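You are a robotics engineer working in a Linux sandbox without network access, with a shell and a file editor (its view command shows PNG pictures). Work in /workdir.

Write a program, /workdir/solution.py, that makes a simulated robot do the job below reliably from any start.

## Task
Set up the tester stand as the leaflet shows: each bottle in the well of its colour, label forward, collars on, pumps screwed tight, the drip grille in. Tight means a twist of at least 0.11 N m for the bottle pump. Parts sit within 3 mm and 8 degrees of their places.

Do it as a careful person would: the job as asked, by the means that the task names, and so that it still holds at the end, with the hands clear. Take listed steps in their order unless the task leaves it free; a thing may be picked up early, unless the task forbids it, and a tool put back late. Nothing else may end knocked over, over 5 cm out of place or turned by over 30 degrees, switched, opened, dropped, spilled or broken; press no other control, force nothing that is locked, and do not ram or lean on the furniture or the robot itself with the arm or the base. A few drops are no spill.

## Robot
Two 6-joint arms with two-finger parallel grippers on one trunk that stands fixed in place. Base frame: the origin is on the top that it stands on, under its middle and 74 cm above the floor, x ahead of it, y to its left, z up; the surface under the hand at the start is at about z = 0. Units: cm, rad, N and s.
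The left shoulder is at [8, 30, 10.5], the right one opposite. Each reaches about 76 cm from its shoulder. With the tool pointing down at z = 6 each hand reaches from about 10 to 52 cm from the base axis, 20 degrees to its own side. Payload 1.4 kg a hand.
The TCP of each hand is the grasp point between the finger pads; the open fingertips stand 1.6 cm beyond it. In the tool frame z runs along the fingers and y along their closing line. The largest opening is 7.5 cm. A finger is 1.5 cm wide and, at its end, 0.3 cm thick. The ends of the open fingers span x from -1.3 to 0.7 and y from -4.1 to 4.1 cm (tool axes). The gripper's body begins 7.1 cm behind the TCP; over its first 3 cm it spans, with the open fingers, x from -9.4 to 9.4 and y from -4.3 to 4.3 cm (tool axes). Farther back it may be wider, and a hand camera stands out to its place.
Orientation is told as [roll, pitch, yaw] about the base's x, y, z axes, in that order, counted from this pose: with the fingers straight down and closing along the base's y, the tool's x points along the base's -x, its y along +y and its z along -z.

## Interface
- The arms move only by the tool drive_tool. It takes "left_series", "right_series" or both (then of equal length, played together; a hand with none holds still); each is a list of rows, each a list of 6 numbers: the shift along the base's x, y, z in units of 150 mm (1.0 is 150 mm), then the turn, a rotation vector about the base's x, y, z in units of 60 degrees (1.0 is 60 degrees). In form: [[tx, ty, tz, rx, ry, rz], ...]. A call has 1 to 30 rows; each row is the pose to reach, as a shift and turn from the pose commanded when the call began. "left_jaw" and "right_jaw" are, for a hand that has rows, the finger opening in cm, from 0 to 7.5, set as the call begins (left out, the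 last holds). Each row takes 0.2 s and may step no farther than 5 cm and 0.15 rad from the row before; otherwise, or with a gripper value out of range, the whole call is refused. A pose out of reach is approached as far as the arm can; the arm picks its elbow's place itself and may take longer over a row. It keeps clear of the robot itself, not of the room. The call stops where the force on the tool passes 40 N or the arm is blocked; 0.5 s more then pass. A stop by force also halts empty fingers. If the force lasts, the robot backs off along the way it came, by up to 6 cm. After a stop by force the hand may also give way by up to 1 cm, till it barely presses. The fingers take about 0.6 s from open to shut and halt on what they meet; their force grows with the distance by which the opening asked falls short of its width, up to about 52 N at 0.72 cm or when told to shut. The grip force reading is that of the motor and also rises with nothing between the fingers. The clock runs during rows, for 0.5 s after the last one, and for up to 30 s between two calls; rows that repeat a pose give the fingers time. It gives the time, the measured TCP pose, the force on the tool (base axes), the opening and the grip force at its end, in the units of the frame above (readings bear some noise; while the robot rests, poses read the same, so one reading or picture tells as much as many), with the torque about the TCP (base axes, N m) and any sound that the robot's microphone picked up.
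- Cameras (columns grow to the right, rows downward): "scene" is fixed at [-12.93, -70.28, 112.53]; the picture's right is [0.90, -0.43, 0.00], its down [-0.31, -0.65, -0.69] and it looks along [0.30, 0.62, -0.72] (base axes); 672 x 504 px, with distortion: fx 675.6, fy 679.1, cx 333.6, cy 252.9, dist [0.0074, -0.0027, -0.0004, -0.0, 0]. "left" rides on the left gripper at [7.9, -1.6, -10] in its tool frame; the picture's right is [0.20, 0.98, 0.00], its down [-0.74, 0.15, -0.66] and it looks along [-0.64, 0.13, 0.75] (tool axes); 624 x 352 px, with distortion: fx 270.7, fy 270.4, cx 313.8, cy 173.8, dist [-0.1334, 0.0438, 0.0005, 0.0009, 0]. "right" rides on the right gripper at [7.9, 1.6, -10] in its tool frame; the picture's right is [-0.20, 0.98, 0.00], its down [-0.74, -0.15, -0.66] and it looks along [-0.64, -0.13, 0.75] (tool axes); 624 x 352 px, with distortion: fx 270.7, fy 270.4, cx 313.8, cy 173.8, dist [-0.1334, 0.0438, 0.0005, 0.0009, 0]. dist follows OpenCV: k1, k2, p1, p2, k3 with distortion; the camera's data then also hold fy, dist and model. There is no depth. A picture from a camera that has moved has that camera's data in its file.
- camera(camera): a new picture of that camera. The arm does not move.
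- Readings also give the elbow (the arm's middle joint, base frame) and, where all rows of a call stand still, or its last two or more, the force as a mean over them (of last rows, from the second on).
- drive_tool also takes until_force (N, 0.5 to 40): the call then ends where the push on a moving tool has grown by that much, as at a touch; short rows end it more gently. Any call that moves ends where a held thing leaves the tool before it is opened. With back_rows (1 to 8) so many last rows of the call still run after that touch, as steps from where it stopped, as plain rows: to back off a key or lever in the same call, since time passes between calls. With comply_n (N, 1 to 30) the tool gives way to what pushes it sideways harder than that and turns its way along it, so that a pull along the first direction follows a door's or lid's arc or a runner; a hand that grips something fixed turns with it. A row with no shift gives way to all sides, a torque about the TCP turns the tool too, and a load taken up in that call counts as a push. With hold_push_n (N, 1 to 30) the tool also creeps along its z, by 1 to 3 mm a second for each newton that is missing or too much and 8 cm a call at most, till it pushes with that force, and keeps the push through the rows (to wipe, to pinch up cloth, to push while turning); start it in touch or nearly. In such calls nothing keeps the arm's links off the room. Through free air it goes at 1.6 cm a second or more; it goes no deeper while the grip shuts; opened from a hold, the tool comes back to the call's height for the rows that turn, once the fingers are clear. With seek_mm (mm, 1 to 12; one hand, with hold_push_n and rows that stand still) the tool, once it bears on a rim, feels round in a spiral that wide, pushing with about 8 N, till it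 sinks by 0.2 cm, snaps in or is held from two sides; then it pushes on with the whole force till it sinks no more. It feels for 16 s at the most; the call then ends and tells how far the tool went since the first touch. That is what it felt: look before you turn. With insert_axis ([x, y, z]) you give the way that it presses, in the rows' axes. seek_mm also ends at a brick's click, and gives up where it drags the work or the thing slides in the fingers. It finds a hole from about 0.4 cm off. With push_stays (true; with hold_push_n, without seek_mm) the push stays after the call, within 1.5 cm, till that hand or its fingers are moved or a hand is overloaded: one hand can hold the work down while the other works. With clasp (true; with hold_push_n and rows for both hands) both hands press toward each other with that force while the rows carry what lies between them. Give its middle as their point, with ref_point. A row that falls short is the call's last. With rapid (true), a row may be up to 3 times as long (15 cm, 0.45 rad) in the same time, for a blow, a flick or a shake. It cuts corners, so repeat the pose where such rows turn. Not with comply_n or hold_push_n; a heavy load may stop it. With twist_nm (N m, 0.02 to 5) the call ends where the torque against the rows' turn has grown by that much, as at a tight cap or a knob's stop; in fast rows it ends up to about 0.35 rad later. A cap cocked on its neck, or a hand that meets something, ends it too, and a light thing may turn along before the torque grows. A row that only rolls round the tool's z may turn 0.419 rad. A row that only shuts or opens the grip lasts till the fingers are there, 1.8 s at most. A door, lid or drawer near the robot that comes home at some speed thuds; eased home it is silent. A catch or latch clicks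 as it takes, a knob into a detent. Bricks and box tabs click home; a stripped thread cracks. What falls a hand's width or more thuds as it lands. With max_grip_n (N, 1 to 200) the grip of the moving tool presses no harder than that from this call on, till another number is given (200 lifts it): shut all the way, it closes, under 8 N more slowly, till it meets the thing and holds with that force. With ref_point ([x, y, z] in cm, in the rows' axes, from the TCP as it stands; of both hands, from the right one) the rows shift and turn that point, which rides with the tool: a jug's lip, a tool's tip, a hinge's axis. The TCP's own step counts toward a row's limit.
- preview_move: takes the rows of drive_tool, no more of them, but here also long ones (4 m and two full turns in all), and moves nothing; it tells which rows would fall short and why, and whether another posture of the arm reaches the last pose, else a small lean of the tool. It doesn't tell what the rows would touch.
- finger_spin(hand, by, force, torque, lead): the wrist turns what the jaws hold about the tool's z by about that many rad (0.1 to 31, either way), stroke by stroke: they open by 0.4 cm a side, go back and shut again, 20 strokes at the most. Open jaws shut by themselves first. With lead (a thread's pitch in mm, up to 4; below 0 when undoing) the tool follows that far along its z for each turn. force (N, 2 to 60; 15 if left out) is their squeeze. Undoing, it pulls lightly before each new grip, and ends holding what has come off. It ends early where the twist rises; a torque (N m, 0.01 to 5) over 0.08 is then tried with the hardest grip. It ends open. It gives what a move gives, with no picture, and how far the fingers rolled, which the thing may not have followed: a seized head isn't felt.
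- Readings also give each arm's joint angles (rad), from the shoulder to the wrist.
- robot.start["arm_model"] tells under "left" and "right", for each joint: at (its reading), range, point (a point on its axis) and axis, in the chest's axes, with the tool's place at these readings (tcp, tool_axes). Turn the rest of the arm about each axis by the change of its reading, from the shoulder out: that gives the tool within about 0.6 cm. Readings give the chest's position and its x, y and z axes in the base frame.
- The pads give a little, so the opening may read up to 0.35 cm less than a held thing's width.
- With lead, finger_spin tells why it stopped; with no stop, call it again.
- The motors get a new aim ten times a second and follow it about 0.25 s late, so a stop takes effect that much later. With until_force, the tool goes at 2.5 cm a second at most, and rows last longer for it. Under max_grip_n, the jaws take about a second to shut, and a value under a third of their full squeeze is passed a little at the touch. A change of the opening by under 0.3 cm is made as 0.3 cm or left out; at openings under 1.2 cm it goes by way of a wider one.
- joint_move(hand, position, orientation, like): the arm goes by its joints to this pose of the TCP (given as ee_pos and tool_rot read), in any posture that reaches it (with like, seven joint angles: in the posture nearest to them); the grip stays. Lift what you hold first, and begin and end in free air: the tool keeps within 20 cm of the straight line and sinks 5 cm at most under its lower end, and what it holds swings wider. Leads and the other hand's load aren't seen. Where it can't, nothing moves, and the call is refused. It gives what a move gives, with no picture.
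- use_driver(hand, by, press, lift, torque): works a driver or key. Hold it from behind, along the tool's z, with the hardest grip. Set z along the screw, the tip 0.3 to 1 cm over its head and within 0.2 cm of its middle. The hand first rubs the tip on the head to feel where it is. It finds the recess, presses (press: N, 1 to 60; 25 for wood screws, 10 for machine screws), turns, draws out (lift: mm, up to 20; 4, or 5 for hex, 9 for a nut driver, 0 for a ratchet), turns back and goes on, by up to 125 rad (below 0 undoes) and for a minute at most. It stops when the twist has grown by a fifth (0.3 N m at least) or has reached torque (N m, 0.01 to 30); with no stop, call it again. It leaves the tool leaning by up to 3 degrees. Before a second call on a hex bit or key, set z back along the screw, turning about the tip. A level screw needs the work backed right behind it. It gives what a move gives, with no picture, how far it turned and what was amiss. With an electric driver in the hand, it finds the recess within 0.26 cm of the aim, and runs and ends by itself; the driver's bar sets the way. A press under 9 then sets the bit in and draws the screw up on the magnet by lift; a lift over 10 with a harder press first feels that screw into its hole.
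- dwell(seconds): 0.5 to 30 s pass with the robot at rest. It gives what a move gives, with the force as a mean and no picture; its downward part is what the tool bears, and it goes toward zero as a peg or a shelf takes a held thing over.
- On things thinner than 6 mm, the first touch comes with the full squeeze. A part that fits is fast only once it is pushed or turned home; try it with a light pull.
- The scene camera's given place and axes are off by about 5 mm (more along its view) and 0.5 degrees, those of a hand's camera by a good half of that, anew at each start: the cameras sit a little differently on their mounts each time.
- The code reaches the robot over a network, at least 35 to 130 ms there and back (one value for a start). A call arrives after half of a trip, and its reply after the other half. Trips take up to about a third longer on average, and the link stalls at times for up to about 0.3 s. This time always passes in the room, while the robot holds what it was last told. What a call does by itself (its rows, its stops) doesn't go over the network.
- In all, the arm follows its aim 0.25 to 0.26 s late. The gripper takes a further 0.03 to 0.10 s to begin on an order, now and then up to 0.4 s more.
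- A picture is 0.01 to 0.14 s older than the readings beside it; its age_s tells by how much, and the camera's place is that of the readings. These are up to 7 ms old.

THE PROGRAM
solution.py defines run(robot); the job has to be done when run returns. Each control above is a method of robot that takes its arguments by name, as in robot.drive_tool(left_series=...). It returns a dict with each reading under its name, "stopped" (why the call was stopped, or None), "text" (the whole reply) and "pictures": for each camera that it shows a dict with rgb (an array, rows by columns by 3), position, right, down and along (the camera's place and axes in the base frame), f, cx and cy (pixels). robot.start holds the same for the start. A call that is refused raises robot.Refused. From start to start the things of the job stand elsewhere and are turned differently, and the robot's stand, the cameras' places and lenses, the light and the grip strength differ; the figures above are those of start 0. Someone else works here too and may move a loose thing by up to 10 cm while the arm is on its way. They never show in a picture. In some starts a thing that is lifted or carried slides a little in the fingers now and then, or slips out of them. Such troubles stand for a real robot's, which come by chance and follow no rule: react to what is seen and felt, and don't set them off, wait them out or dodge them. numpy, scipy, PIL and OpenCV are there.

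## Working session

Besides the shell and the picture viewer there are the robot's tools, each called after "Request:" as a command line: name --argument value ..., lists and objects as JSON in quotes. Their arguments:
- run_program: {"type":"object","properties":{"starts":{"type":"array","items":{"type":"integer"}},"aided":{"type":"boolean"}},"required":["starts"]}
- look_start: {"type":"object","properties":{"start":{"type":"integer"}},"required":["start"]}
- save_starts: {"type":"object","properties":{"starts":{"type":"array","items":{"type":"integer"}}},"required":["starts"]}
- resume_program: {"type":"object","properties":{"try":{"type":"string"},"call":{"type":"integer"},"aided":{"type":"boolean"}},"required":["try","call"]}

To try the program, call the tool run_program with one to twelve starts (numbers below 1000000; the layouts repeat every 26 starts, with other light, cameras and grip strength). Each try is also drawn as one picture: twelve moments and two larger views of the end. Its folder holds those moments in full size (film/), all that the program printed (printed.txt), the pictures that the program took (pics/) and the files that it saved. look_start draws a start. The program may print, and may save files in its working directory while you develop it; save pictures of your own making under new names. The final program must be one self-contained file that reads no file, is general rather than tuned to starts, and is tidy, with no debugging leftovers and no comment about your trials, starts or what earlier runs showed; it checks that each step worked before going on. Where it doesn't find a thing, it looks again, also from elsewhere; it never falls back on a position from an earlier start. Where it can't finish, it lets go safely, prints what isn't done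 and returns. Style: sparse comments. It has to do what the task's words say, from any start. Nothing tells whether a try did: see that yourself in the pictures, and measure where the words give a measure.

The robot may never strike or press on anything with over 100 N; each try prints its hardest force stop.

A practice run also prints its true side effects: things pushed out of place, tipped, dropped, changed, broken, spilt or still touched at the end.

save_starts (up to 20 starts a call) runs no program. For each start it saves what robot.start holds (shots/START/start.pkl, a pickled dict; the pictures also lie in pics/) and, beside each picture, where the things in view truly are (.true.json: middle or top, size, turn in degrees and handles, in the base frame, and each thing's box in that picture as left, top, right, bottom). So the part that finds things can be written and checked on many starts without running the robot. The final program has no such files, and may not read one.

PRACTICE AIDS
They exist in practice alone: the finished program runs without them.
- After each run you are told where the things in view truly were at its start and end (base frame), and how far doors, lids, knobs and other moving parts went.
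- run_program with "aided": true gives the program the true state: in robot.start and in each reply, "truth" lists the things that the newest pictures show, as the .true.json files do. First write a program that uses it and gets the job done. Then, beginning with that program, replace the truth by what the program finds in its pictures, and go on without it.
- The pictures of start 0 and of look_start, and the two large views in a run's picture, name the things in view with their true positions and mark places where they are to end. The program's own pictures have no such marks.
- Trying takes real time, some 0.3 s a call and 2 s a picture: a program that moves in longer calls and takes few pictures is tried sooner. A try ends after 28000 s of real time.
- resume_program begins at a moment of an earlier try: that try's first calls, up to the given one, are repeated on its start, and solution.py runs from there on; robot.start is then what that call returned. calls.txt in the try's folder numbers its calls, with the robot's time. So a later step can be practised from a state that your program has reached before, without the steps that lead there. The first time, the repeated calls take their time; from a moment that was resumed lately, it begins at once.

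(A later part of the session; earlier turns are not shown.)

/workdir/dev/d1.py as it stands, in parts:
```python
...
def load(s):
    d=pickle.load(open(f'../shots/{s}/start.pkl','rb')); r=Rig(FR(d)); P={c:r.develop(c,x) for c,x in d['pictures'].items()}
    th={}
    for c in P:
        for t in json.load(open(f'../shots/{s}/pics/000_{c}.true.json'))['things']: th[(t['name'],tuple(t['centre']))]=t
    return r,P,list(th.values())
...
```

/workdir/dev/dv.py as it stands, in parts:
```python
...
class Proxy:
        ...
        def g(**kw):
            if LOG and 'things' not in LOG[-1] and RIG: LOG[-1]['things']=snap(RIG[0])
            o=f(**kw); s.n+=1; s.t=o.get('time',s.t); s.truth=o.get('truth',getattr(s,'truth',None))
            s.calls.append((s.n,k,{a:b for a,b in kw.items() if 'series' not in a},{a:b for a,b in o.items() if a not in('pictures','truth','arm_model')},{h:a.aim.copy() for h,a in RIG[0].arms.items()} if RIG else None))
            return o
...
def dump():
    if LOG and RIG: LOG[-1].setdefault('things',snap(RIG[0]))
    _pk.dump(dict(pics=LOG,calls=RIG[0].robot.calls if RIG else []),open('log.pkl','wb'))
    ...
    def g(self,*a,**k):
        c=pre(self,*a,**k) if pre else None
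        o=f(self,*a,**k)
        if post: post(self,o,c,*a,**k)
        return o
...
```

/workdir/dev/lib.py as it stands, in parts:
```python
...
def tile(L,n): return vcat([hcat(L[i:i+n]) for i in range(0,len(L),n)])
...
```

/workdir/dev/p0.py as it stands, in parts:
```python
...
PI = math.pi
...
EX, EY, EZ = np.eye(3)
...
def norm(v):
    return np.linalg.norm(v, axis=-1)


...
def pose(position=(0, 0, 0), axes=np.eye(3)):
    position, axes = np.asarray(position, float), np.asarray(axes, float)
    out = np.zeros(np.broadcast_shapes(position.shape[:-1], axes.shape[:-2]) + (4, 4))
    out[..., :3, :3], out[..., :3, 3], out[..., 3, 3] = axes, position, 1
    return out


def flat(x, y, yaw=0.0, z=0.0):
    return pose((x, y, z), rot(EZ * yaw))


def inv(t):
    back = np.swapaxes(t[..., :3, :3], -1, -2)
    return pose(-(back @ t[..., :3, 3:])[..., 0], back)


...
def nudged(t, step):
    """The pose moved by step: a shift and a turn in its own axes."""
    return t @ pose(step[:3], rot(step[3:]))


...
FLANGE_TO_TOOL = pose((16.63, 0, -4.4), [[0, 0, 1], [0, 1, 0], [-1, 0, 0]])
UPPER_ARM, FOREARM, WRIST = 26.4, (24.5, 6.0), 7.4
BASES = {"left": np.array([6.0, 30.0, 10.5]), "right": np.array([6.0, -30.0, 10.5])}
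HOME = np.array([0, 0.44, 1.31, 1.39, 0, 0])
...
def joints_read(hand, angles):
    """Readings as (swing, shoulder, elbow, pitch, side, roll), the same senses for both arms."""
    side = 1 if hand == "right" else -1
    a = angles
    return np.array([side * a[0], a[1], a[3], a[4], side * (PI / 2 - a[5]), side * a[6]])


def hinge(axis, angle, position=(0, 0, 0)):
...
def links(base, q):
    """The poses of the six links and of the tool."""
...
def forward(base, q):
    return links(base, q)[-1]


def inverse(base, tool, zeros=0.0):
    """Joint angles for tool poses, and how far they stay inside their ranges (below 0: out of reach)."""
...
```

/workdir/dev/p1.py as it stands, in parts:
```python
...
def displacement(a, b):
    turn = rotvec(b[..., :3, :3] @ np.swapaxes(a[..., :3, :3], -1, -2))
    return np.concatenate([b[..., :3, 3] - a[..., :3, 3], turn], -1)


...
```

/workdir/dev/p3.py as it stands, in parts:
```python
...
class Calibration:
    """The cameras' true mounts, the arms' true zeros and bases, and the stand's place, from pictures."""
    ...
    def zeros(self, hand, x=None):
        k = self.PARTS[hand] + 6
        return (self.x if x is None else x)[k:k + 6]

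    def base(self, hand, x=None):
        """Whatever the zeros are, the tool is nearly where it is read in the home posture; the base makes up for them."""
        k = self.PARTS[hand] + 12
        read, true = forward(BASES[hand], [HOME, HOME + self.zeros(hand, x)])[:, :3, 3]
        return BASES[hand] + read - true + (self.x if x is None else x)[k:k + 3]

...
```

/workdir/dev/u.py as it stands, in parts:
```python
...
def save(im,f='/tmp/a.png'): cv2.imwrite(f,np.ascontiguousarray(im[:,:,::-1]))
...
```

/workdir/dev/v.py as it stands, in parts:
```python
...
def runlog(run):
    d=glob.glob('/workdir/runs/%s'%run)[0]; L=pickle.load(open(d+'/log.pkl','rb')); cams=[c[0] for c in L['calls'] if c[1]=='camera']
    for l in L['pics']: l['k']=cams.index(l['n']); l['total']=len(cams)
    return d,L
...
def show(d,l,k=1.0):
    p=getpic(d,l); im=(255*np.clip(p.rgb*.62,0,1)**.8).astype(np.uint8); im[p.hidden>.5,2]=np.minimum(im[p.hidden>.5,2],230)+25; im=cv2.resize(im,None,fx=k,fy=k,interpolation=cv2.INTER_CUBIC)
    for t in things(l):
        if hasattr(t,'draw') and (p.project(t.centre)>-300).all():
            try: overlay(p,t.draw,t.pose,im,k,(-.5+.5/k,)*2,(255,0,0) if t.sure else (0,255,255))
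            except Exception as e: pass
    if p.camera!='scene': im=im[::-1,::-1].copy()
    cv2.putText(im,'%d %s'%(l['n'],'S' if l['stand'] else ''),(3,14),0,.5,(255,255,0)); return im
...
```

```bash
cd /workdir/dev; cat > /tmp/t.py <<'EOF'
from v import *
np.set_printoptions(precision=3,suppress=True,linewidth=190)
d,L=runlog('037_start2027'); C=L['calls']
for i,c in enumerate(C):
    if c[1]=='drive_tool' and (409<=c[0]<=424 or 466<=c[0]<=492):
        o=c[3]; q=joints_read('right',o['right_joint angles']); nxt=C[i+1][4]['right']
        print(c[0],'%.1f'%o['time'],q,'aim-q',nxt-q,np.array(o['right_contact_force']),np.array(o['right_ft_torque']),(o['stopped'] or '')[:20])
EOF
PYTHONPATH=.:$PYTHONPATH python /tmp/t.py; sed -n 415,424p ../runs/037_start2027/calls.txt | cut -c1-700
```

```text
409 621.8 [ 1.091 -0.082  2.225  0.937  0.276  1.192] aim-q [ 0.005 -0.011 -0.014  0.014  0.     0.005] [ 0.3 -0.9 -1.1] [ 0.02 -0.02 -0.02] 
411 626.2 [ 1.112  0.251  1.646 -0.15  -0.153  0.129] aim-q [ 0.004  0.021 -0.014 -0.015  0.008 -0.011] [-1.6 -2.1 -0.8] [-0.08  0.03 -0.04] 
413 627.6 [ 1.103  0.25   1.674 -0.232 -0.139  0.115] aim-q [-0.005  0.022  0.012 -0.01   0.009 -0.008] [-0.3  0.1  1.5] [-0.03  0.   -0.02] 
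415 629.1 [ 1.101  0.253  1.7   -0.25  -0.132  0.119] aim-q [-0.005  0.024  0.022 -0.018  0.01   0.013] [-1.4 -0.8  1.5] [-0.06 -0.03  0.01] 
416 630.6 [ 1.103  0.267  1.745 -0.309 -0.143  0.12 ] aim-q [-0.002  0.02   0.018 -0.01  -0.008 -0.   ] [ 1.1 -0.3  1.1] [-0.04  0.05  0.05] 
417 632.0 [ 1.101  0.279  1.778 -0.351 -0.136  0.119] aim-q [-0.005  0.02   0.023 -0.019  0.014  0.001] [-0.2 -0.5  1.5] [-0.05  0.06 -0.02] 
418 633.8 [ 1.101  0.321  1.871 -0.483 -0.139  0.12 ] aim-q [-0.     0.023  0.015 -0.015  0.003 -0.001] [0.3 0.3 1.3] [-0.04  0.01 -0.01] 
420 635.5 [ 1.101  0.321  1.869 -0.485 -0.138  0.117] aim-q [ 0.001 -0.     0.    -0.001 -0.    -0.001] [-0.3 -0.7 -0.1] [0.05 0.   0.04] stopped in row 2 (ri
421 638.2 [ 1.1    0.246  1.655 -0.195 -0.134  0.117] aim-q [-0.001  0.002 -0.003  0.001 -0.001 -0.   ] [-1.   0.7 -0.2] [-0.01 -0.01 -0.01] stopped in row 8 (ri
422 639.8 [ 1.096  0.246  1.655 -0.188 -0.111  0.115] aim-q [-0.001 -0.     0.    -0.002  0.    -0.001] [ 0.6 -0.2 -1.3] [0.   0.03 0.01] stopped in row 2 (ri
423 641.6 [ 1.098  0.243  1.653 -0.187 -0.124  0.115] aim-q [ 0.    -0.     0.001 -0.001  0.003 -0.001] [ 0.4 -0.1  0.3] [ 0.02  0.01 -0.02] stopped in row 2 (ri
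424 648.4 [0.15  0.7   1.243 1.337 0.41  1.925] aim-q [-0.006  0.025 -0.012  0.01   0.016  0.012] [-2.5 -0.3  0. ] [-0.03 -0.05  0.01] 
467 735.4 [ 1.344  0.742  1.079 -0.166 -0.949  0.257] aim-q [ 0.005  0.03  -0.009 -0.014 -0.013 -0.008] [ 0.1 -3.2 -1.4] [-0.01  0.01  0.01] 
469 736.7 [ 1.339  0.709  1.087 -0.199 -0.942  0.265] aim-q [-0.003 -0.033  0.018 -0.014  0.011  0.013] [0.7 4.7 0.6] [-0.07 -0.03 -0.01] 
471 738.1 [ 1.346  0.721  1.133 -0.211 -0.948  0.257] aim-q [ 0.004  0.031  0.011 -0.012 -0.014 -0.01 ] [-0.3  1.3 -0.1] [-0.03  0.02  0.04] 
472 739.8 [ 1.344  0.703  1.131 -0.218 -0.948  0.271] aim-q [-0.001 -0.    -0.001  0.001  0.    -0.   ] [-0.1  0.  -0.6] [ 0.04  0.03 -0.01] stopped in row 3 (ri
473 740.8 [ 1.344  0.703  1.126 -0.209 -0.948  0.271] aim-q [-0.001 -0.001 -0.017  0.013  0.    -0.   ] [ 0.1 -3.  -1.3] [0.09 0.03 0.02] 
474 741.9 [ 1.34   0.703  1.115 -0.209 -0.925  0.239] aim-q [-0.005  0.001 -0.017  0.014  0.014 -0.01 ] [-0.6 -2.4 -1.5] [0.06 0.   0.02] 
476 743.0 [ 1.34   0.707  1.152 -0.222 -0.921  0.258] aim-q [-0.005  0.031  0.012 -0.015  0.013  0.01 ] [-0.4 -0.9  1.1] [-0.1   0.03  0.  ] 
478 744.2 [ 1.339  0.707  1.121 -0.227 -0.916  0.253] aim-q [-0.005 -0.005 -0.012 -0.014  0.013 -0.011] [ 0.  -1.1 -1. ] [ 0.02  0.04 -0.03] 
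479 745.2 [ 1.342  0.707  1.129 -0.22  -0.927  0.258] aim-q [-0.003 -0.035  0.018 -0.018 -0.01  -0.003] [ 2.   4.8 -0.1] [-0.01  0.03  0.02] 
481 746.7 [ 1.34   0.724  1.176 -0.25  -0.92   0.258] aim-q [-0.005  0.017  0.014 -0.03   0.009 -0.016] [-0.2 -0.1  1.4] [-0.05 -0.01 -0.02] 
482 747.9 [ 1.344  0.724  1.213 -0.29  -0.932  0.253] aim-q [-0.003 -0.041  0.016 -0.036 -0.008 -0.011] [ 0.6  4.1 -0.7] [-0.03  0.03  0.01] 
483 749.4 [ 1.342  0.74   1.255 -0.34  -0.923  0.267] aim-q [-0.007  0.017  0.009 -0.03   0.012 -0.001] [0.2 0.4 0.4] [-0.08 -0.01 -0.04] 
484 750.8 [ 1.342  0.764  1.346 -0.466 -0.921  0.257] aim-q [-0.007  0.029  0.014 -0.017 -0.001 -0.014] [-0.6  1.2  1.2] [0.01 0.05 0.01] 
486 752.8 [ 1.342  0.763  1.34  -0.461 -0.918  0.251] aim-q [-0.001  0.001 -0.    -0.001  0.    -0.001] [ 0.1  0.1 -1.1] [ 0.07 -0.02 -0.04] stopped in row 3 (ri
487 754.5 [ 1.342  0.757  1.337 -0.436 -0.911  0.262] aim-q [ 0.     0.    -0.     0.001 -0.    -0.001] [ 1.2  0.3 -1.7] [ 0.06 -0.07 -0.01] stopped in row 3 (ri
488 756.4 [ 1.337  0.728  1.11  -0.169 -0.927  0.25 ] aim-q [-0.006  0.029 -0.015  0.01  -0.014 -0.012] [-0.6 -3.3 -2.9] [0.08 0.02 0.03] 
490 759.8 [ 1.344  0.717  1.117 -0.199 -0.928  0.258] aim-q [ 0.     0.001 -0.002  0.    -0.001  0.001] [ 0.6 -0.4 -2.1] [ 0.06 -0.02  0.01] stopped in row 3 (ri
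491 761.3 [ 1.344  0.717  1.108 -0.141 -0.928  0.264] aim-q [-0.     0.     0.001  0.    -0.    -0.   ] [ 1.  -0.6 -1. ] [ 0.03 -0.02 -0.02] stopped in row 2 (ri
492 766.5 [ 0.515  0.351  1.751  0.469 -0.122 -1.604] aim-q [-0.004 -0.026  0.015  0.01   0.01  -0.012] [ 2.4  1.8 -2.8] [ 0.08  0.02 -0.04] 
415 629.1 s drive_tool
416 630.6 s drive_tool
417 632.0 s drive_tool
418 633.8 s drive_tool
419 633.9 s camera
420 635.5 s drive_tool
421 638.2 s drive_tool
422 639.8 s drive_tool
423 641.6 s drive_tool
424 648.4 s drive_tool
```

```bash
cd /workdir/dev; cat > /tmp/t.py <<'EOF'
from v import *
np.set_printoptions(precision=3,suppress=True,linewidth=190)
R=[]
cal=Calibration(); cal.x[21:27]=[-0.001,0.009,0.017,0.139,0.031,-0.092]
for name in ('037_start2027','037_start2001'):
  d,L=runlog(name); C=L['calls']
  for i,c in enumerate(C[:-1]):
    o=c[3]
    if c[1]=='drive_tool' and i and norm(np.array(o['right_ee_pos'])-C[i-1][3]['right_ee_pos'])>.05:
        q=joints_read('right',o['right_joint angles']); e=displacement(forward(BASES['right'],q),forward(cal.base('right'),q+cal.zeros('right')))
        R.append((c[0],norm(e[:3]),norm(e[3:]),'blocked' in (o['stopped'] or ''),*e[:3],q[1]+q[2]+q[3]-PI/2))
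R=np.array(R,float); R=R[np.argsort(-R[:,1])]
print(len(R)); print(' '.join('%.1f%s'%(r[1],'B' if r[3] else '') for r in R[:150])); print(R[R[:,3]>0])
EOF
PYTHONPATH=.:$PYTHONPATH python /tmp/t.py; grep -c "arm was blocked" ../runs/03[0-7]*/out.txt | grep -v ":0"
```

```text
../runs/036_start2001/out.txt:4
../runs/037_start2001/out.txt:6
../runs/037_start2027/out.txt:28Traceback (most recent call last):
  File "/tmp/t.py", line 9, in <module>
    if c[1]=='drive_tool' and i and norm(np.array(o['right_ee_pos'])-C[i-1][3]['right_ee_pos'])>.05:
                                                                     ~~~~~~~~~^^^^^^^^^^^^^^^^
KeyError: 'right_ee_pos'
```

```bash
cd /workdir/dev; sed -i "s/d,L=runlog(name); C=L\['calls'\]/d,L=runlog(name); C=[c for c in L['calls'] if c[1]=='drive_tool']/" /tmp/t.py; PYTHONPATH=.:$PYTHONPATH python /tmp/t.py
```

```text
336
5.9 5.9 5.9 5.9 5.9 5.9 5.8 5.8 5.7 5.7 5.7B 5.7 5.7B 5.7B 5.7 5.7B 5.7 5.7 5.6 5.6 5.6 5.6B 5.6B 5.6 5.6 5.6 5.6 5.6B 5.6B 5.6B 5.6 5.6 5.6 5.6 5.6 5.6 5.6 5.6 5.6 5.5 5.5 5.4 5.4 5.4 5.4 5.4 5.4 5.4B 5.4 5.4B 5.4 5.4B 5.4 5.4 5.4 5.4 5.4 5.4B 5.4 5.4 5.4B 5.4 5.4 5.4 5.4B 5.4 5.4 5.3 5.3 5.3B 5.3 5.3 5.3 5.3 5.3 5.3 5.3 5.2 5.2 5.2 5.2 5.2 5.2 5.2 5.2 5.2 5.2 5.2 5.2 5.2 5.2B 5.2 5.2 5.2B 5.2 5.2 5.2 5.2 5.1 5.1 5.1 5.1 5.1 5.1 5.1 5.1 5.1 5.1 5.1 5.0 5.0 5.0 5.0 5.0 5.0 5.0 5.0 5.0 5.0 5.0 5.0 5.0 5.0 5.0 5.0 5.0 5.0B 5.0 5.0 5.0 5.0 4.9 4.9 4.9 4.9 4.9B 4.9 4.9 4.9B 4.9 4.9 4.9 4.9 4.9 4.9 4.9 4.9B 4.9 4.9 4.9
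[[ 421.       5.708    0.2      1.       2.94    -1.303   -4.716    0.135]
 [ 423.       5.703    0.2      1.       2.933   -1.309   -4.713    0.138]
 [ 422.       5.698    0.199    1.       2.921   -1.326   -4.709    0.142]
 [ 420.       5.683    0.201    1.       2.858   -1.467   -4.688    0.134]
 [1332.       5.603    0.24     1.       3.39    -0.826   -4.383   -0.004]
 [1353.       5.6      0.239    1.       3.359   -0.911   -4.387    0.022]
 [1339.       5.586    0.239    1.       3.355   -0.943   -4.365    0.036]
 [1338.       5.584    0.239    1.       3.35    -0.965   -4.363    0.033]
 [1352.       5.583    0.239    1.       3.316   -1.087   -4.358    0.022]
 [ 487.       5.385    0.245    1.       3.321   -1.227   -4.058    0.087]
 [ 490.       5.379    0.246    1.       3.381   -0.985   -4.066    0.064]
 [ 486.       5.378    0.246    1.       3.333   -1.184   -4.051    0.071]
 [ 472.       5.368    0.247    1.       3.395   -0.92    -4.055    0.045]
 [ 892.       5.362    0.247    1.       3.407   -0.891   -4.043    0.04 ]
 [ 891.       5.354    0.247    1.       3.369   -1.068   -4.022    0.043]
 [ 491.       5.348    0.246    1.       3.349   -1.12    -4.016    0.113]
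 [1361.       5.213    0.159    1.       2.878   -1.15    -4.191    0.153]
 [1399.       5.196    0.217    1.       3.585   -2.916   -2.375    1.257]
 [ 348.       4.983    0.255    1.       3.601   -0.305   -3.43    -0.217]
 [ 360.       4.942    0.255    1.       3.549   -0.593   -3.388   -0.164]
 [ 359.       4.936    0.255    1.       3.557   -0.553   -3.377   -0.185]
 [ 343.       4.905    0.255    1.       3.539   -0.656   -3.333   -0.138]
 [ 342.       4.888    0.255    1.       3.551   -0.607   -3.303   -0.166]]
```

```bash
cd /workdir/dev; cat > /tmp/c11.py <<'EOF'
from lib import *
from scipy.optimize import least_squares
np.set_printoptions(precision=3,suppress=True,linewidth=190)
S=pickle.load(open('/tmp/S2.pkl','rb')); B=BASES['right']; S=[s for s in S if s[0]!='036_start2001']
Q=np.array([s[2] for s in S]); T=np.array([s[3] for s in S])
def res(x,raw=False):
    H=(forward(B,HOME)-forward(B,HOME+x[:6]))[:3,3]+x[6:9]
    R=displacement(forward(B+H,Q+x[:6]),T)
    return R if raw else np.r_[(R/np.repeat([.15,.005],3)).ravel(),x[:6]/.3,x[6:9]/.2]
r=least_squares(res,np.zeros(9),loss='soft_l1'); print(r.x,r.cost/len(Q))
for s,e in zip(S,res(r.x,True)): print(s[0][-4:],s[1],int(s[4]),s[2],e)
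EOF
PYTHONPATH=.:$PYTHONPATH python /tmp/c11.py;  python v.py 037_start2001 0.8 20 22 25 27 29
```

```text
[-0.005  0.009  0.037  0.118  0.023 -0.104 -0.577 -0.234 -0.077] 7.037581262173551
2027 20 1 [0.747 0.368 1.308 0.949 0.893 0.562] [-0.148  0.1    0.124 -0.003 -0.01   0.001]
2027 22 1 [ 1.005  0.424  1.194  0.771  0.105 -1.803] [ 0.361 -0.01   0.337  0.004  0.006 -0.007]
2027 25 1 [ 1.639  0.066  1.949  0.233 -1.04  -1.525] [ 0.14  -0.069  0.01  -0.033  0.001  0.009]
2027 27 1 [ 1.346  0.317  1.155  0.706 -0.348  1.591] [-0.345 -0.043 -0.319 -0.005 -0.008  0.005]
2027 29 1 [0.85  0.046 1.704 1.19  0.362 0.68 ] [ 0.286  0.215 -0.023 -0.    -0.008 -0.006]
2027 43 1 [ 0.987 -0.424  1.885  1.19   0.333  1.027] [-0.284  0.044  0.063  0.009 -0.001 -0.009]
2027 694 1 [ 0.888  0.531  1.27   0.977 -0.108  0.603] [ 0.45   0.166 -0.064  0.007 -0.014 -0.008]
2027 1252 1 [1.612 0.279 0.904 1.158 0.113 1.798] [-1.543 -0.016 -0.855 -0.016 -0.025 -0.007]
2001 20 1 [0.762 0.378 1.303 0.94  0.892 0.569] [-0.085  0.124  0.023  0.    -0.01   0.   ]
2001 22 1 [ 0.998  0.444  1.151  0.805  0.109 -1.82 ] [ 0.196 -0.115  0.216  0.001  0.006 -0.003]
2001 25 1 [ 1.643  0.067  1.95   0.223 -1.046 -1.541] [ 0.257 -0.677 -0.246 -0.016  0.003  0.026]
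2001 27 0 [ 1.351  0.318  1.161  0.707 -0.344  1.59 ] [-0.322 -0.068 -0.438 -0.002 -0.008  0.006]
2001 29 1 [ 1.032 -0.541  2.506 -0.026  0.195  1.943] [-0.321 -0.161  1.01  -0.001  0.032 -0.007]
```

View /tmp/a.png

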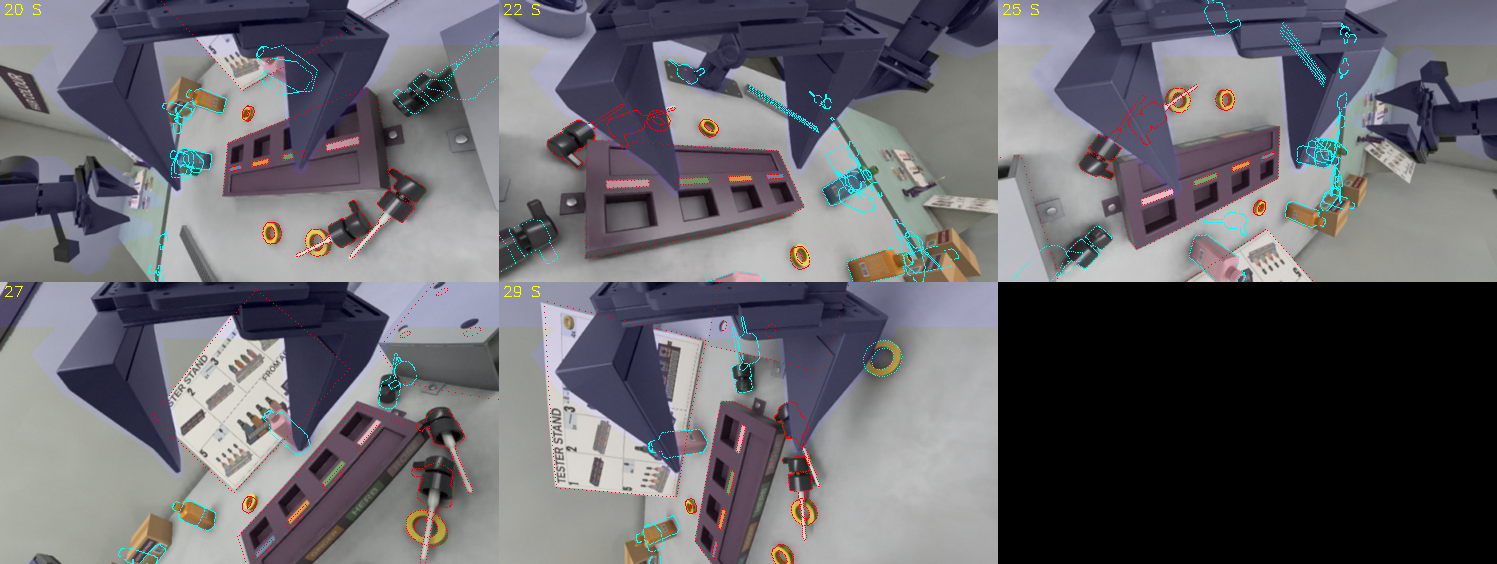

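```bash
cd /workdir/dev; cat > /tmp/c12.py <<'EOF'
from lib import *
from scipy.optimize import least_squares
np.set_printoptions(precision=3,suppress=True,linewidth=190)
S=pickle.load(open('/tmp/S2.pkl','rb')); B=BASES['right']; S=[s for s in S if s[0]!='036_start2001']
S0,G,SP,x0=pickle.load(open('/tmp/S.pkl','rb'))
from v import runlog
M=nudged(G,runlog('037_start2001')[1]['pics'][-1]['x'][15:21])
S+=[('036_2001',n,q,flat(33.74,23,-PI/2)@C@inv(M),0,0) for n,q,C in S0]
Q=np.array([s[2] for s in S]); T=np.array([s[3] for s in S]); pickle.dump((Q,T),open('/tmp/QT.pkl','wb'))
def model(mode,Q,z,y):
    H=(forward(B,HOME)-forward(B,HOME+z))[:3,3]+y
    if mode=='A': return forward(B+H,Q+z)
    if mode=='B': return forward(B,inverse(B,forward(B+H,Q))[0]+z)
for mode in 'AB':
    def res(x,raw=False):
        R=displacement(model(mode,Q,x[:6],x[6:9]),T)
        return R if raw else np.r_[(R/np.repeat([.15,.005],3)).ravel(),x[:6]/.3,x[6:9]/.2]
    r=least_squares(res,np.zeros(9),loss='soft_l1'); print(mode,r.x,r.cost/len(Q))
for s,e in zip(S,res(r.x,True)): print(s[0][-8:],s[1],s[2].round(2),e)
EOF
PYTHONPATH=.:$PYTHONPATH python /tmp/c12.py
```

```text
A [-0.004  0.01   0.024  0.133  0.022 -0.102 -0.49  -0.162 -0.057] 7.221863833189305
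B [-0.     0.007  0.028  0.133  0.01  -0.108 -0.416 -0.279  0.001] 7.285417252438875
tart2027 20 [0.75 0.37 1.31 0.95 0.89 0.56] [-0.238 -0.005  0.091 -0.001 -0.007 -0.001]
tart2027 22 [ 1.01  0.42  1.19  0.77  0.1  -1.8 ] [ 0.307 -0.055  0.335  0.007  0.007 -0.008]
tart2027 25 [ 1.64  0.07  1.95  0.23 -1.04 -1.53] [ 0.083 -0.081  0.18  -0.026 -0.003  0.012]
tart2027 27 [ 1.35  0.32  1.15  0.71 -0.35  1.59] [-0.403  0.064 -0.257 -0.001 -0.01   0.008]
tart2027 29 [0.85 0.05 1.7  1.19 0.36 0.68] [ 0.237  0.168 -0.071  0.    -0.009 -0.013]
tart2027 43 [ 0.99 -0.42  1.88  1.19  0.33  1.03] [-0.195  0.008 -0.033  0.003 -0.009 -0.012]
tart2027 694 [ 0.89  0.53  1.27  0.98 -0.11  0.6 ] [ 0.354  0.078 -0.087  0.012 -0.013 -0.013]
tart2027 1252 [1.61 0.28 0.9  1.16 0.11 1.8 ] [-1.629  0.218 -0.841 -0.014 -0.029 -0.006]
tart2001 20 [0.76 0.38 1.3  0.94 0.89 0.57] [-0.173  0.019 -0.013  0.002 -0.008 -0.001]
tart2001 22 [ 1.    0.44  1.15  0.81  0.11 -1.82] [ 0.144 -0.158  0.213  0.005  0.007 -0.003]
tart2001 25 [ 1.64  0.07  1.95  0.22 -1.05 -1.54] [ 0.198 -0.689 -0.077 -0.01  -0.001  0.028]
tart2001 27 [ 1.35  0.32  1.16  0.71 -0.34  1.59] [-0.379  0.039 -0.378  0.002 -0.011  0.008]
tart2001 29 [ 1.03 -0.54  2.51 -0.03  0.2   1.94] [-0.472 -0.271  0.972 -0.006  0.021 -0.002]
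036_2001 20 [1.01 0.32 1.21 1.15 0.03 0.96] [-0.166 -0.487  0.546 -0.004  0.003 -0.015]
036_2001 22 [ 1.    0.44  1.16  0.93  0.13 -1.91] [-0.002  0.325  0.319  0.005  0.005 -0.002]
036_2001 25 [ 1.68  0.05  1.96  0.26 -1.   -1.46] [ 0.134  0.169  1.062 -0.024  0.022  0.017]
036_2001 27 [0.88 0.11 1.84 0.11 0.45 1.13] [ 0.012 -0.142  0.23  -0.005  0.011 -0.004]
036_2001 29 [ 1.09 -0.52  2.53 -0.04  0.24  1.98] [ 0.129 -0.079 -0.595  0.005 -0.005  0.003]
036_2001 31 [ 0.93 -0.13  1.4   1.06 -0.43 -0.34] [ 0.027  0.111  0.297  0.026 -0.018  0.008]
036_2001 33 [0.78 0.63 0.8  0.97 0.67 1.29] [-0.714 -0.308 -0.451 -0.002 -0.009 -0.002]
036_2001 38 [ 1.08  0.42  1.19  0.78  0.12 -1.73] [ 0.169  0.128 -0.051  0.006  0.015 -0.004]
036_2001 40 [0.9  0.1  1.89 0.04 0.42 1.14] [ 0.037 -0.074 -0.029 -0.004  0.009 -0.002]
036_2001 43 [0.78 0.6  0.86 0.94 0.67 1.3 ] [-0.768 -0.36  -0.909 -0.011 -0.    -0.002]
036_2001 45 [ 1.69  0.06  1.93  0.31 -1.   -1.45] [ 0.233  0.469  1.388 -0.003  0.024  0.009]
036_2001 47 [ 1.6  -0.01  1.71  1.11 -0.64 -0.17] [ 0.383  0.236 -0.194  0.012 -0.012  0.004]
036_2001 49 [ 1.42  0.54  1.03  0.71 -0.52  1.35] [-0.035 -0.211 -0.624  0.002 -0.012  0.007]
036_2001 51 [ 1.1  -0.55  2.53 -0.01  0.24  2.  ] [-0.35  -0.052 -0.152 -0.004  0.002 -0.001]
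```

```bash
cd /workdir/dev; cat > /tmp/c13.py <<'EOF'
from lib import *
from scipy.optimize import least_squares
np.set_printoptions(precision=3,suppress=True,linewidth=190)
Q,T=pickle.load(open('/tmp/QT.pkl','rb')); B=BASES['right']
names=['%s%d'%(a,k) for k in range(8) for a in ('x','y','z','rx','ry','rz')]+['%s%d'%(a,k) for a in ('gain','sin','cos') for k in range(6)]+['sag%d'%k for k in range(6)]
def fk(Q,z,e):
    E=e[:48].reshape(8,6); g=e[48:66].reshape(3,6); F=links(B,Q); com=F[6][:,:3,3]*.4+F[5][:,:3,3]*.6
    ax=[2,1,1,1,2,0]; tau=np.stack([np.cross(com-F[k][:,:3,3],-EZ)[:,None,:]@F[k][:,:3,ax[k],None] for k in range(6)],1)[:,:,0,0]/10
    q=(Q+z+g[0]*Q+g[1]*np.sin(Q)+g[2]*np.cos(Q)+e[66:]*tau).T
    out=nudged(pose(B),E[0])@hinge(2,q[0])
    for k,step in enumerate((hinge(1, q[1], (2, 0, 0)), hinge(1, q[2] - PI / 2, (0, 0, UPPER_ARM)),hinge(1, q[3], (FOREARM[0], 0, FOREARM[1])), hinge(2, q[4], (WRIST, 0, 0)),hinge(0, q[5]))):
        out=nudged(out@pose(step[0,:3,3]),E[k+1])@pose(axes=step[:,:3,:3])
    return nudged(nudged(out,E[6])@FLANGE_TO_TOOL,E[7])
def fit(free,raw=False):
    def res(x,raw=False):
        e=np.zeros(len(names)); e[free]=x[6:]
        R=displacement(fk(Q,x[:6],e),T)
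        return R if raw else np.r_[(R/np.repeat([.2,.007],3)).ravel(),x[:6]/.3,x[6:]/5]
    r=least_squares(res,np.zeros(6+len(free)),loss='soft_l1'); return r.cost/len(Q),r.x,res(r.x,True)
free=[]
for it in range(6):
    C=sorted((fit(free+[k])[0],k) for k in range(len(names)) if k not in free)
    free.append(C[0][1]); c,x,R=fit(free); print([(names[k],round(c,2)) for c,k in C[:5]],x)
print(R.std(0))
EOF
time PYTHONPATH=.:$PYTHONPATH python /tmp/c13.py
```

```text
[('x0', np.float64(4.7)), ('y2', np.float64(8.29)), ('y1', np.float64(8.29)), ('y4', np.float64(8.29)), ('y3', np.float64(8.29))] [-0.005  0.012  0.027  0.128  0.022 -0.103  3.056]
[('ry7', np.float64(4.34)), ('ry0', np.float64(4.52)), ('rz2', np.float64(4.53)), ('cos3', np.float64(4.54)), ('ry6', np.float64(4.54))] [-0.003  0.011  0.028  0.129  0.023 -0.103  3.153 -0.009]
[('rz2', np.float64(4.08)), ('ry0', np.float64(4.12)), ('y7', np.float64(4.23)), ('y6', np.float64(4.23)), ('rz7', np.float64(4.24))] [ 0.012  0.011  0.027  0.129  0.029 -0.104  3.119 -0.01  -0.02 ]
[('ry0', np.float64(3.89)), ('y7', np.float64(3.95)), ('y6', np.float64(3.95)), ('rz7', np.float64(3.96)), ('rz6', np.float64(3.97))] [ 0.011  0.014  0.033  0.127  0.037 -0.097  3.337 -0.01  -0.02  -0.014]
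[('y6', np.float64(3.66)), ('y7', np.float64(3.66)), ('rz7', np.float64(3.67)), ('x3', np.float64(3.75)), ('z3', np.float64(3.76))] [ 0.011  0.017  0.031  0.128  0.041 -0.095  3.338 -0.01  -0.02  -0.017 -0.215]
[('rz7', np.float64(3.53)), ('x7', np.float64(3.54)), ('z6', np.float64(3.54)), ('x3', np.float64(3.54)), ('z3', np.float64(3.55))] [ 0.01   0.017  0.03   0.127  0.04   0.112  3.34  -0.01  -0.019 -0.017 -1.154 -0.208]
[0.273 0.284 0.46  0.009 0.01  0.007]
real	0m31.413s
user	0m31.528s
sys	0m0.056s
```

```bash
cd /workdir/dev; grep -n "GATES\|REST\|RELEASE" p2.py; cat > /tmp/t.py <<'EOF'
from v import *
np.set_printoptions(precision=2,suppress=True,linewidth=190)
for name in ('037_start2001','037_start2027'):
  d,L=runlog(name)
  for l in L['pics']:
    if l['cam']=='right' and 'right' in l['grip'] and l['q'][1]+l['q'][2]+l['q'][3]<2.1 and l['n']<900:
        P=l['tool']@l['grip']['right']; T=[t for t in l['truth'] if 'pump' in t['name'] and t['centre'][2]>8]
        if not T: continue
        t=min(T,key=lambda t:norm(P[:3,3]-t['centre'])); q=l['q']; z=np.array([-0.005,0.012,0.027,0.128,0.022,-0.103])
        P2=forward(BASES['right']+(3.056,0,0),q+z)@l['grip']['right']
        print(name[-4:],l['n'],q,t['centre'],t['tilt'],'own',P[:3,3]-t['centre'],'global',P2[:3,3]-t['centre'])
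EOF
PYTHONPATH=.:$PYTHONPATH python /tmp/t.py
```

```text
68:    """A part goes to its seat through GATES and is let go at the height RELEASE over it; the open hand stands BACK from it.
73:    SOLIDS, GATES, SHAFTS, MARGIN, RELEASE, BACK, SQUEEZE = (), (), (), 0.0, -0.3, 4.5, 45
114:        return self.GATES[0].entry + 1.2
206:    SHOULDER, MOUTH, GATES, BACK, LEGIBLE = 9.0, 11.4, (Gate(2.4, 0.2, 0.3),), 6.5, 0.35
254:    SOLIDS, GATES, RELEASE = (drum(1.8, 0, 1),), (Gate(2.4, 1.55, 0.2),), 0.25
269:    TOP, SLOTS, GATES = 1.4, np.arange(-13.0, 14), (Gate(0.6, -0.3, 0.22),)
302:    TIP, REST, GATES = -7.1, 10.5, (Gate(8.0, 4.8, 0.6), Gate(0.9, -0.2, 0.22))
2001 329 [ 1.4   0.89  0.98 -0.43 -1.26  0.09] [36.2, 27.6, 17.5] 2 own [ 0.28 -0.78  1.86] global [-0.3  -0.84  1.5 ]
2001 331 [ 1.4   0.87  1.01 -0.56 -1.26  0.04] [36.2, 27.7, 18.6] 2 own [ 0.39 -0.82  2.06] global [-0.19 -0.89  1.7 ]
2001 336 [ 1.4   0.88  0.99 -0.47 -1.26  0.11] [36.2, 27.8, 18.0] 1 own [ 0.2  -0.83  1.81] global [-0.38 -0.88  1.45]
2001 341 [ 1.4   0.95  1.17 -0.72 -1.26  0.09] [36.2, 27.7, 10.3] 1 own [ 0.25 -0.8   1.42] global [-0.58 -1.01  1.36]
2001 345 [ 1.39  0.84  1.03 -0.5  -1.21  0.07] [36.1, 27.8, 19.3] 1 own [ 0.58 -1.02  1.92] global [ 0.01 -1.05  1.58]
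2001 347 [ 1.39  0.88  1.08 -0.51 -1.21  0.09] [36.1, 27.8, 15.0] 3 own [ 0.33 -0.69  1.46] global [-0.17 -0.93  1.52]
2001 351 [ 1.4   0.87  1.03 -0.5  -1.23  0.08] [36.3, 27.9, 17.3] 1 own [ 0.22 -0.8   1.81] global [-0.36 -0.88  1.46]
2001 353 [ 1.39  0.85  1.04 -0.52 -1.22  0.06] [36.2, 27.8, 17.9] 1 own [ 0.58 -0.97  2.12] global [ 0.   -1.04  1.77]
2001 358 [ 1.4   0.92  1.21 -0.74 -1.22  0.09] [36.1, 27.7, 10.7] 1 own [ 0.33 -0.81  1.4 ] global [-0.37 -1.12  1.43]
2001 362 [ 1.35  0.6   1.27 -0.05 -0.35 -0.5 ] [32.6, 28.1, 14.0] 33 own [-1.12 -0.28  2.56] global [-1.58 -0.17  2.32]
2001 364 [ 1.4   0.98  0.89 -0.32 -0.71 -0.77] [34.9, 32.8, 14.5] 51 own [0.29 0.65 2.09] global [-0.22  0.55  1.7 ]
2027 412 [ 1.11  0.25  1.65 -0.15 -0.16  0.13] [35.4, 19.3, 17.8] 1 own [ 0.6  -0.66  1.64] global [ 0.31 -0.67  1.46]
2027 414 [ 1.11  0.24  1.68 -0.23 -0.14  0.12] [35.8, 19.9, 18.5] 2 own [ 0.69 -0.96  1.56] global [ 0.4  -0.97  1.39]
2027 419 [ 1.1   0.32  1.88 -0.49 -0.14  0.12] [36.0, 19.7, 11.0] 1 own [ 0.37 -0.76  1.49] global [ 0.12 -1.02  1.45]
2027 468 [ 1.35  0.74  1.09 -0.17 -0.95  0.26] [36.5, 28.0, 17.2] 3 own [-0.01 -0.9   1.83] global [-0.35 -0.95  1.55]
2027 470 [ 1.34  0.7   1.1  -0.2  -0.94  0.27] [36.4, 28.1, 19.3] 1 own [ 0.26 -1.12  1.93] global [-0.07 -1.15  1.65]
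2027 475 [ 1.34  0.7   1.12 -0.21 -0.93  0.24] [36.2, 28.0, 18.8] 1 own [ 0.26 -1.02  1.78] global [-0.07 -1.06  1.51]
2027 477 [ 1.34  0.7   1.16 -0.22 -0.92  0.26] [36.1, 28.0, 17.3] 1 own [ 0.18 -1.1   1.68] global [-0.16 -1.16  1.41]
2027 480 [ 1.35  0.7   1.14 -0.22 -0.93  0.26] [36.2, 28.1, 18.0] 1 own [ 0.07 -1.04  1.92] global [-0.26 -1.08  1.64]
2027 485 [ 1.34  0.76  1.35 -0.47 -0.92  0.26] [36.2, 27.9, 10.0] 1 own [ 0.07 -0.92  1.41] global [-0.34 -1.34  1.39]
2027 489 [ 1.34  0.72  1.11 -0.16 -0.93  0.25] [36.4, 27.9, 16.8] 3 own [ 0.26 -1.14  1.81] global [-0.08 -1.2   1.54]
2027 879 [ 1.36  0.68  1.2  -0.27 -0.98  0.2 ] [35.5, 27.1, 17.3] 4 own [ 0.42 -1.03  1.8 ] global [ 0.08 -1.14  1.63]
2027 881 [ 1.36  0.7   1.13 -0.23 -0.95  0.26] [35.5, 28.3, 18.5] 0 own [ 0.5  -1.06  1.64] global [ 0.17 -1.14  1.46]
2027 884 [ 1.35  0.7   1.13 -0.21 -0.95  0.26] [35.8, 28.0, 18.2] 1 own [ 0.45 -1.05  1.59] global [ 0.13 -1.14  1.41]
2027 889 [ 1.35  0.76  1.31 -0.43 -0.95  0.26] [36.0, 27.9, 10.9] 2 own [ 0.19 -1.01  1.62] global [-0.15 -1.19  1.45]
```

```bash
cd /workdir/dev; cat > /tmp/t.py <<'EOF'
from v import *
np.set_printoptions(precision=2,suppress=True,linewidth=190)
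for name in sorted(glob.glob('/workdir/runs/037_*')):
  d,L=runlog(name.split('/')[-1]); E={}
  for l in L['pics']:
    h=l['cam']
    if h in l['grip']:
        P=l['tool']@l['grip'][h]; T=[t for t in l['truth'] if 'pump' in t['name'] and t['centre'][2]>8 and norm(P[:3,3]-t['centre'])<3 and t['tilt']<8]
        if not T or P[2,2]<.98 or abs(l['tool'][2,2])>.5: continue
        t=T[0]; y=np.radians(t['yaw']); true=np.array(t['centre'])-.7*np.array([-np.sin(y),np.cos(y),0])*-1+(0,0,.6)
        E.setdefault((h,true[2]>15),[]).append(P[:3,3]-true)
  for k,v in sorted(E.items()): print(name[-4:],k,len(v),np.median(v,0),np.std(v,0))
d,L=runlog('037_start2027'); T=[]
for n in (419,485,889):
    l=[l for l in L['pics'] if l['n']==n][0]; 
    for k,t in enumerate(l['things']):
        if t[0]=='Pump' and norm(t[2][:2,3]-l['tool'][:2,3])<3: l['things'][k]=(t[0],t[1],l['tool']@l['grip']['right'],*t[3:])
    T.append(show(d,l,.8))
save(tile(T,3))
EOF
PYTHONPATH=.:$PYTHONPATH python /tmp/t.py
```

```text
2001 ('right', np.False_) 2 [ 0.04 -0.15  0.81] [0.03 0.01 0.01]
2001 ('right', np.True_) 7 [ 0.07 -0.16  1.26] [0.14 0.1  0.2 ]
2012 ('left', np.False_) 3 [ 0.12 -0.1   0.91] [0.03 0.04 0.03]
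2012 ('left', np.True_) 2 [ 0.04 -0.08  0.92] [0.06 0.02 0.07]
2012 ('right', np.False_) 7 [-0.16 -0.16  0.79] [0.12 0.06 0.04]
2012 ('right', np.True_) 7 [ 0.17 -0.05  0.79] [0.16 0.07 0.1 ]
2014 ('left', np.False_) 3 [-0.26  0.08  0.73] [0.04 0.02 0.03]
2014 ('left', np.True_) 3 [ 0.04 -0.    0.97] [0.16 0.02 0.07]
2014 ('right', np.False_) 10 [ 0.06 -0.18  0.87] [0.07 0.06 0.02]
2014 ('right', np.True_) 6 [ 0.21 -0.08  0.79] [0.09 0.07 0.06]
2015 ('right', np.False_) 16 [ 0.09 -0.29  0.82] [0.09 0.11 0.06]
2015 ('right', np.True_) 11 [ 0.06 -0.24  0.56] [0.12 0.16 0.11]
2019 ('left', np.False_) 18 [-0.22  0.42  0.78] [0.12 0.07 0.06]
2019 ('left', np.True_) 2 [0.2  0.3  1.28] [0.15 0.02 0.02]
2019 ('right', np.False_) 8 [-0.04  0.14  0.89] [0.14 0.07 0.06]
2019 ('right', np.True_) 6 [0.14 0.13 0.75] [0.12 0.06 0.08]
2021 ('left', np.False_) 3 [ 0.05 -0.07  0.73] [0.01 0.02 0.02]
2021 ('left', np.True_) 4 [-0.21 -0.18  0.98] [0.03 0.04 0.05]
2021 ('right', np.False_) 5 [-0.2  -0.2   0.76] [0.18 0.05 0.03]
2021 ('right', np.True_) 7 [-0.03 -0.26  0.7 ] [0.17 0.11 0.05]
2025 ('left', np.False_) 10 [-0.02  0.06  0.82] [0.1  0.05 0.1 ]
2025 ('left', np.True_) 7 [0.19 0.06 0.88] [0.18 0.09 0.09]
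2025 ('right', np.False_) 3 [ 0.   -0.08  0.85] [0.05 0.01 0.02]
2025 ('right', np.True_) 2 [0.09 0.19 0.97] [0.16 0.09 0.01]
2027 ('left', np.False_) 22 [0.09 0.03 0.88] [0.16 0.09 0.11]
2027 ('left', np.True_) 19 [0.21 0.07 0.88] [0.12 0.1  0.07]
2027 ('right', np.False_) 5 [-0.05 -0.23  1.02] [0.09 0.05 0.1 ]
2027 ('right', np.True_) 18 [ 0.18 -0.31  1.15] [0.16 0.1  0.16]
```

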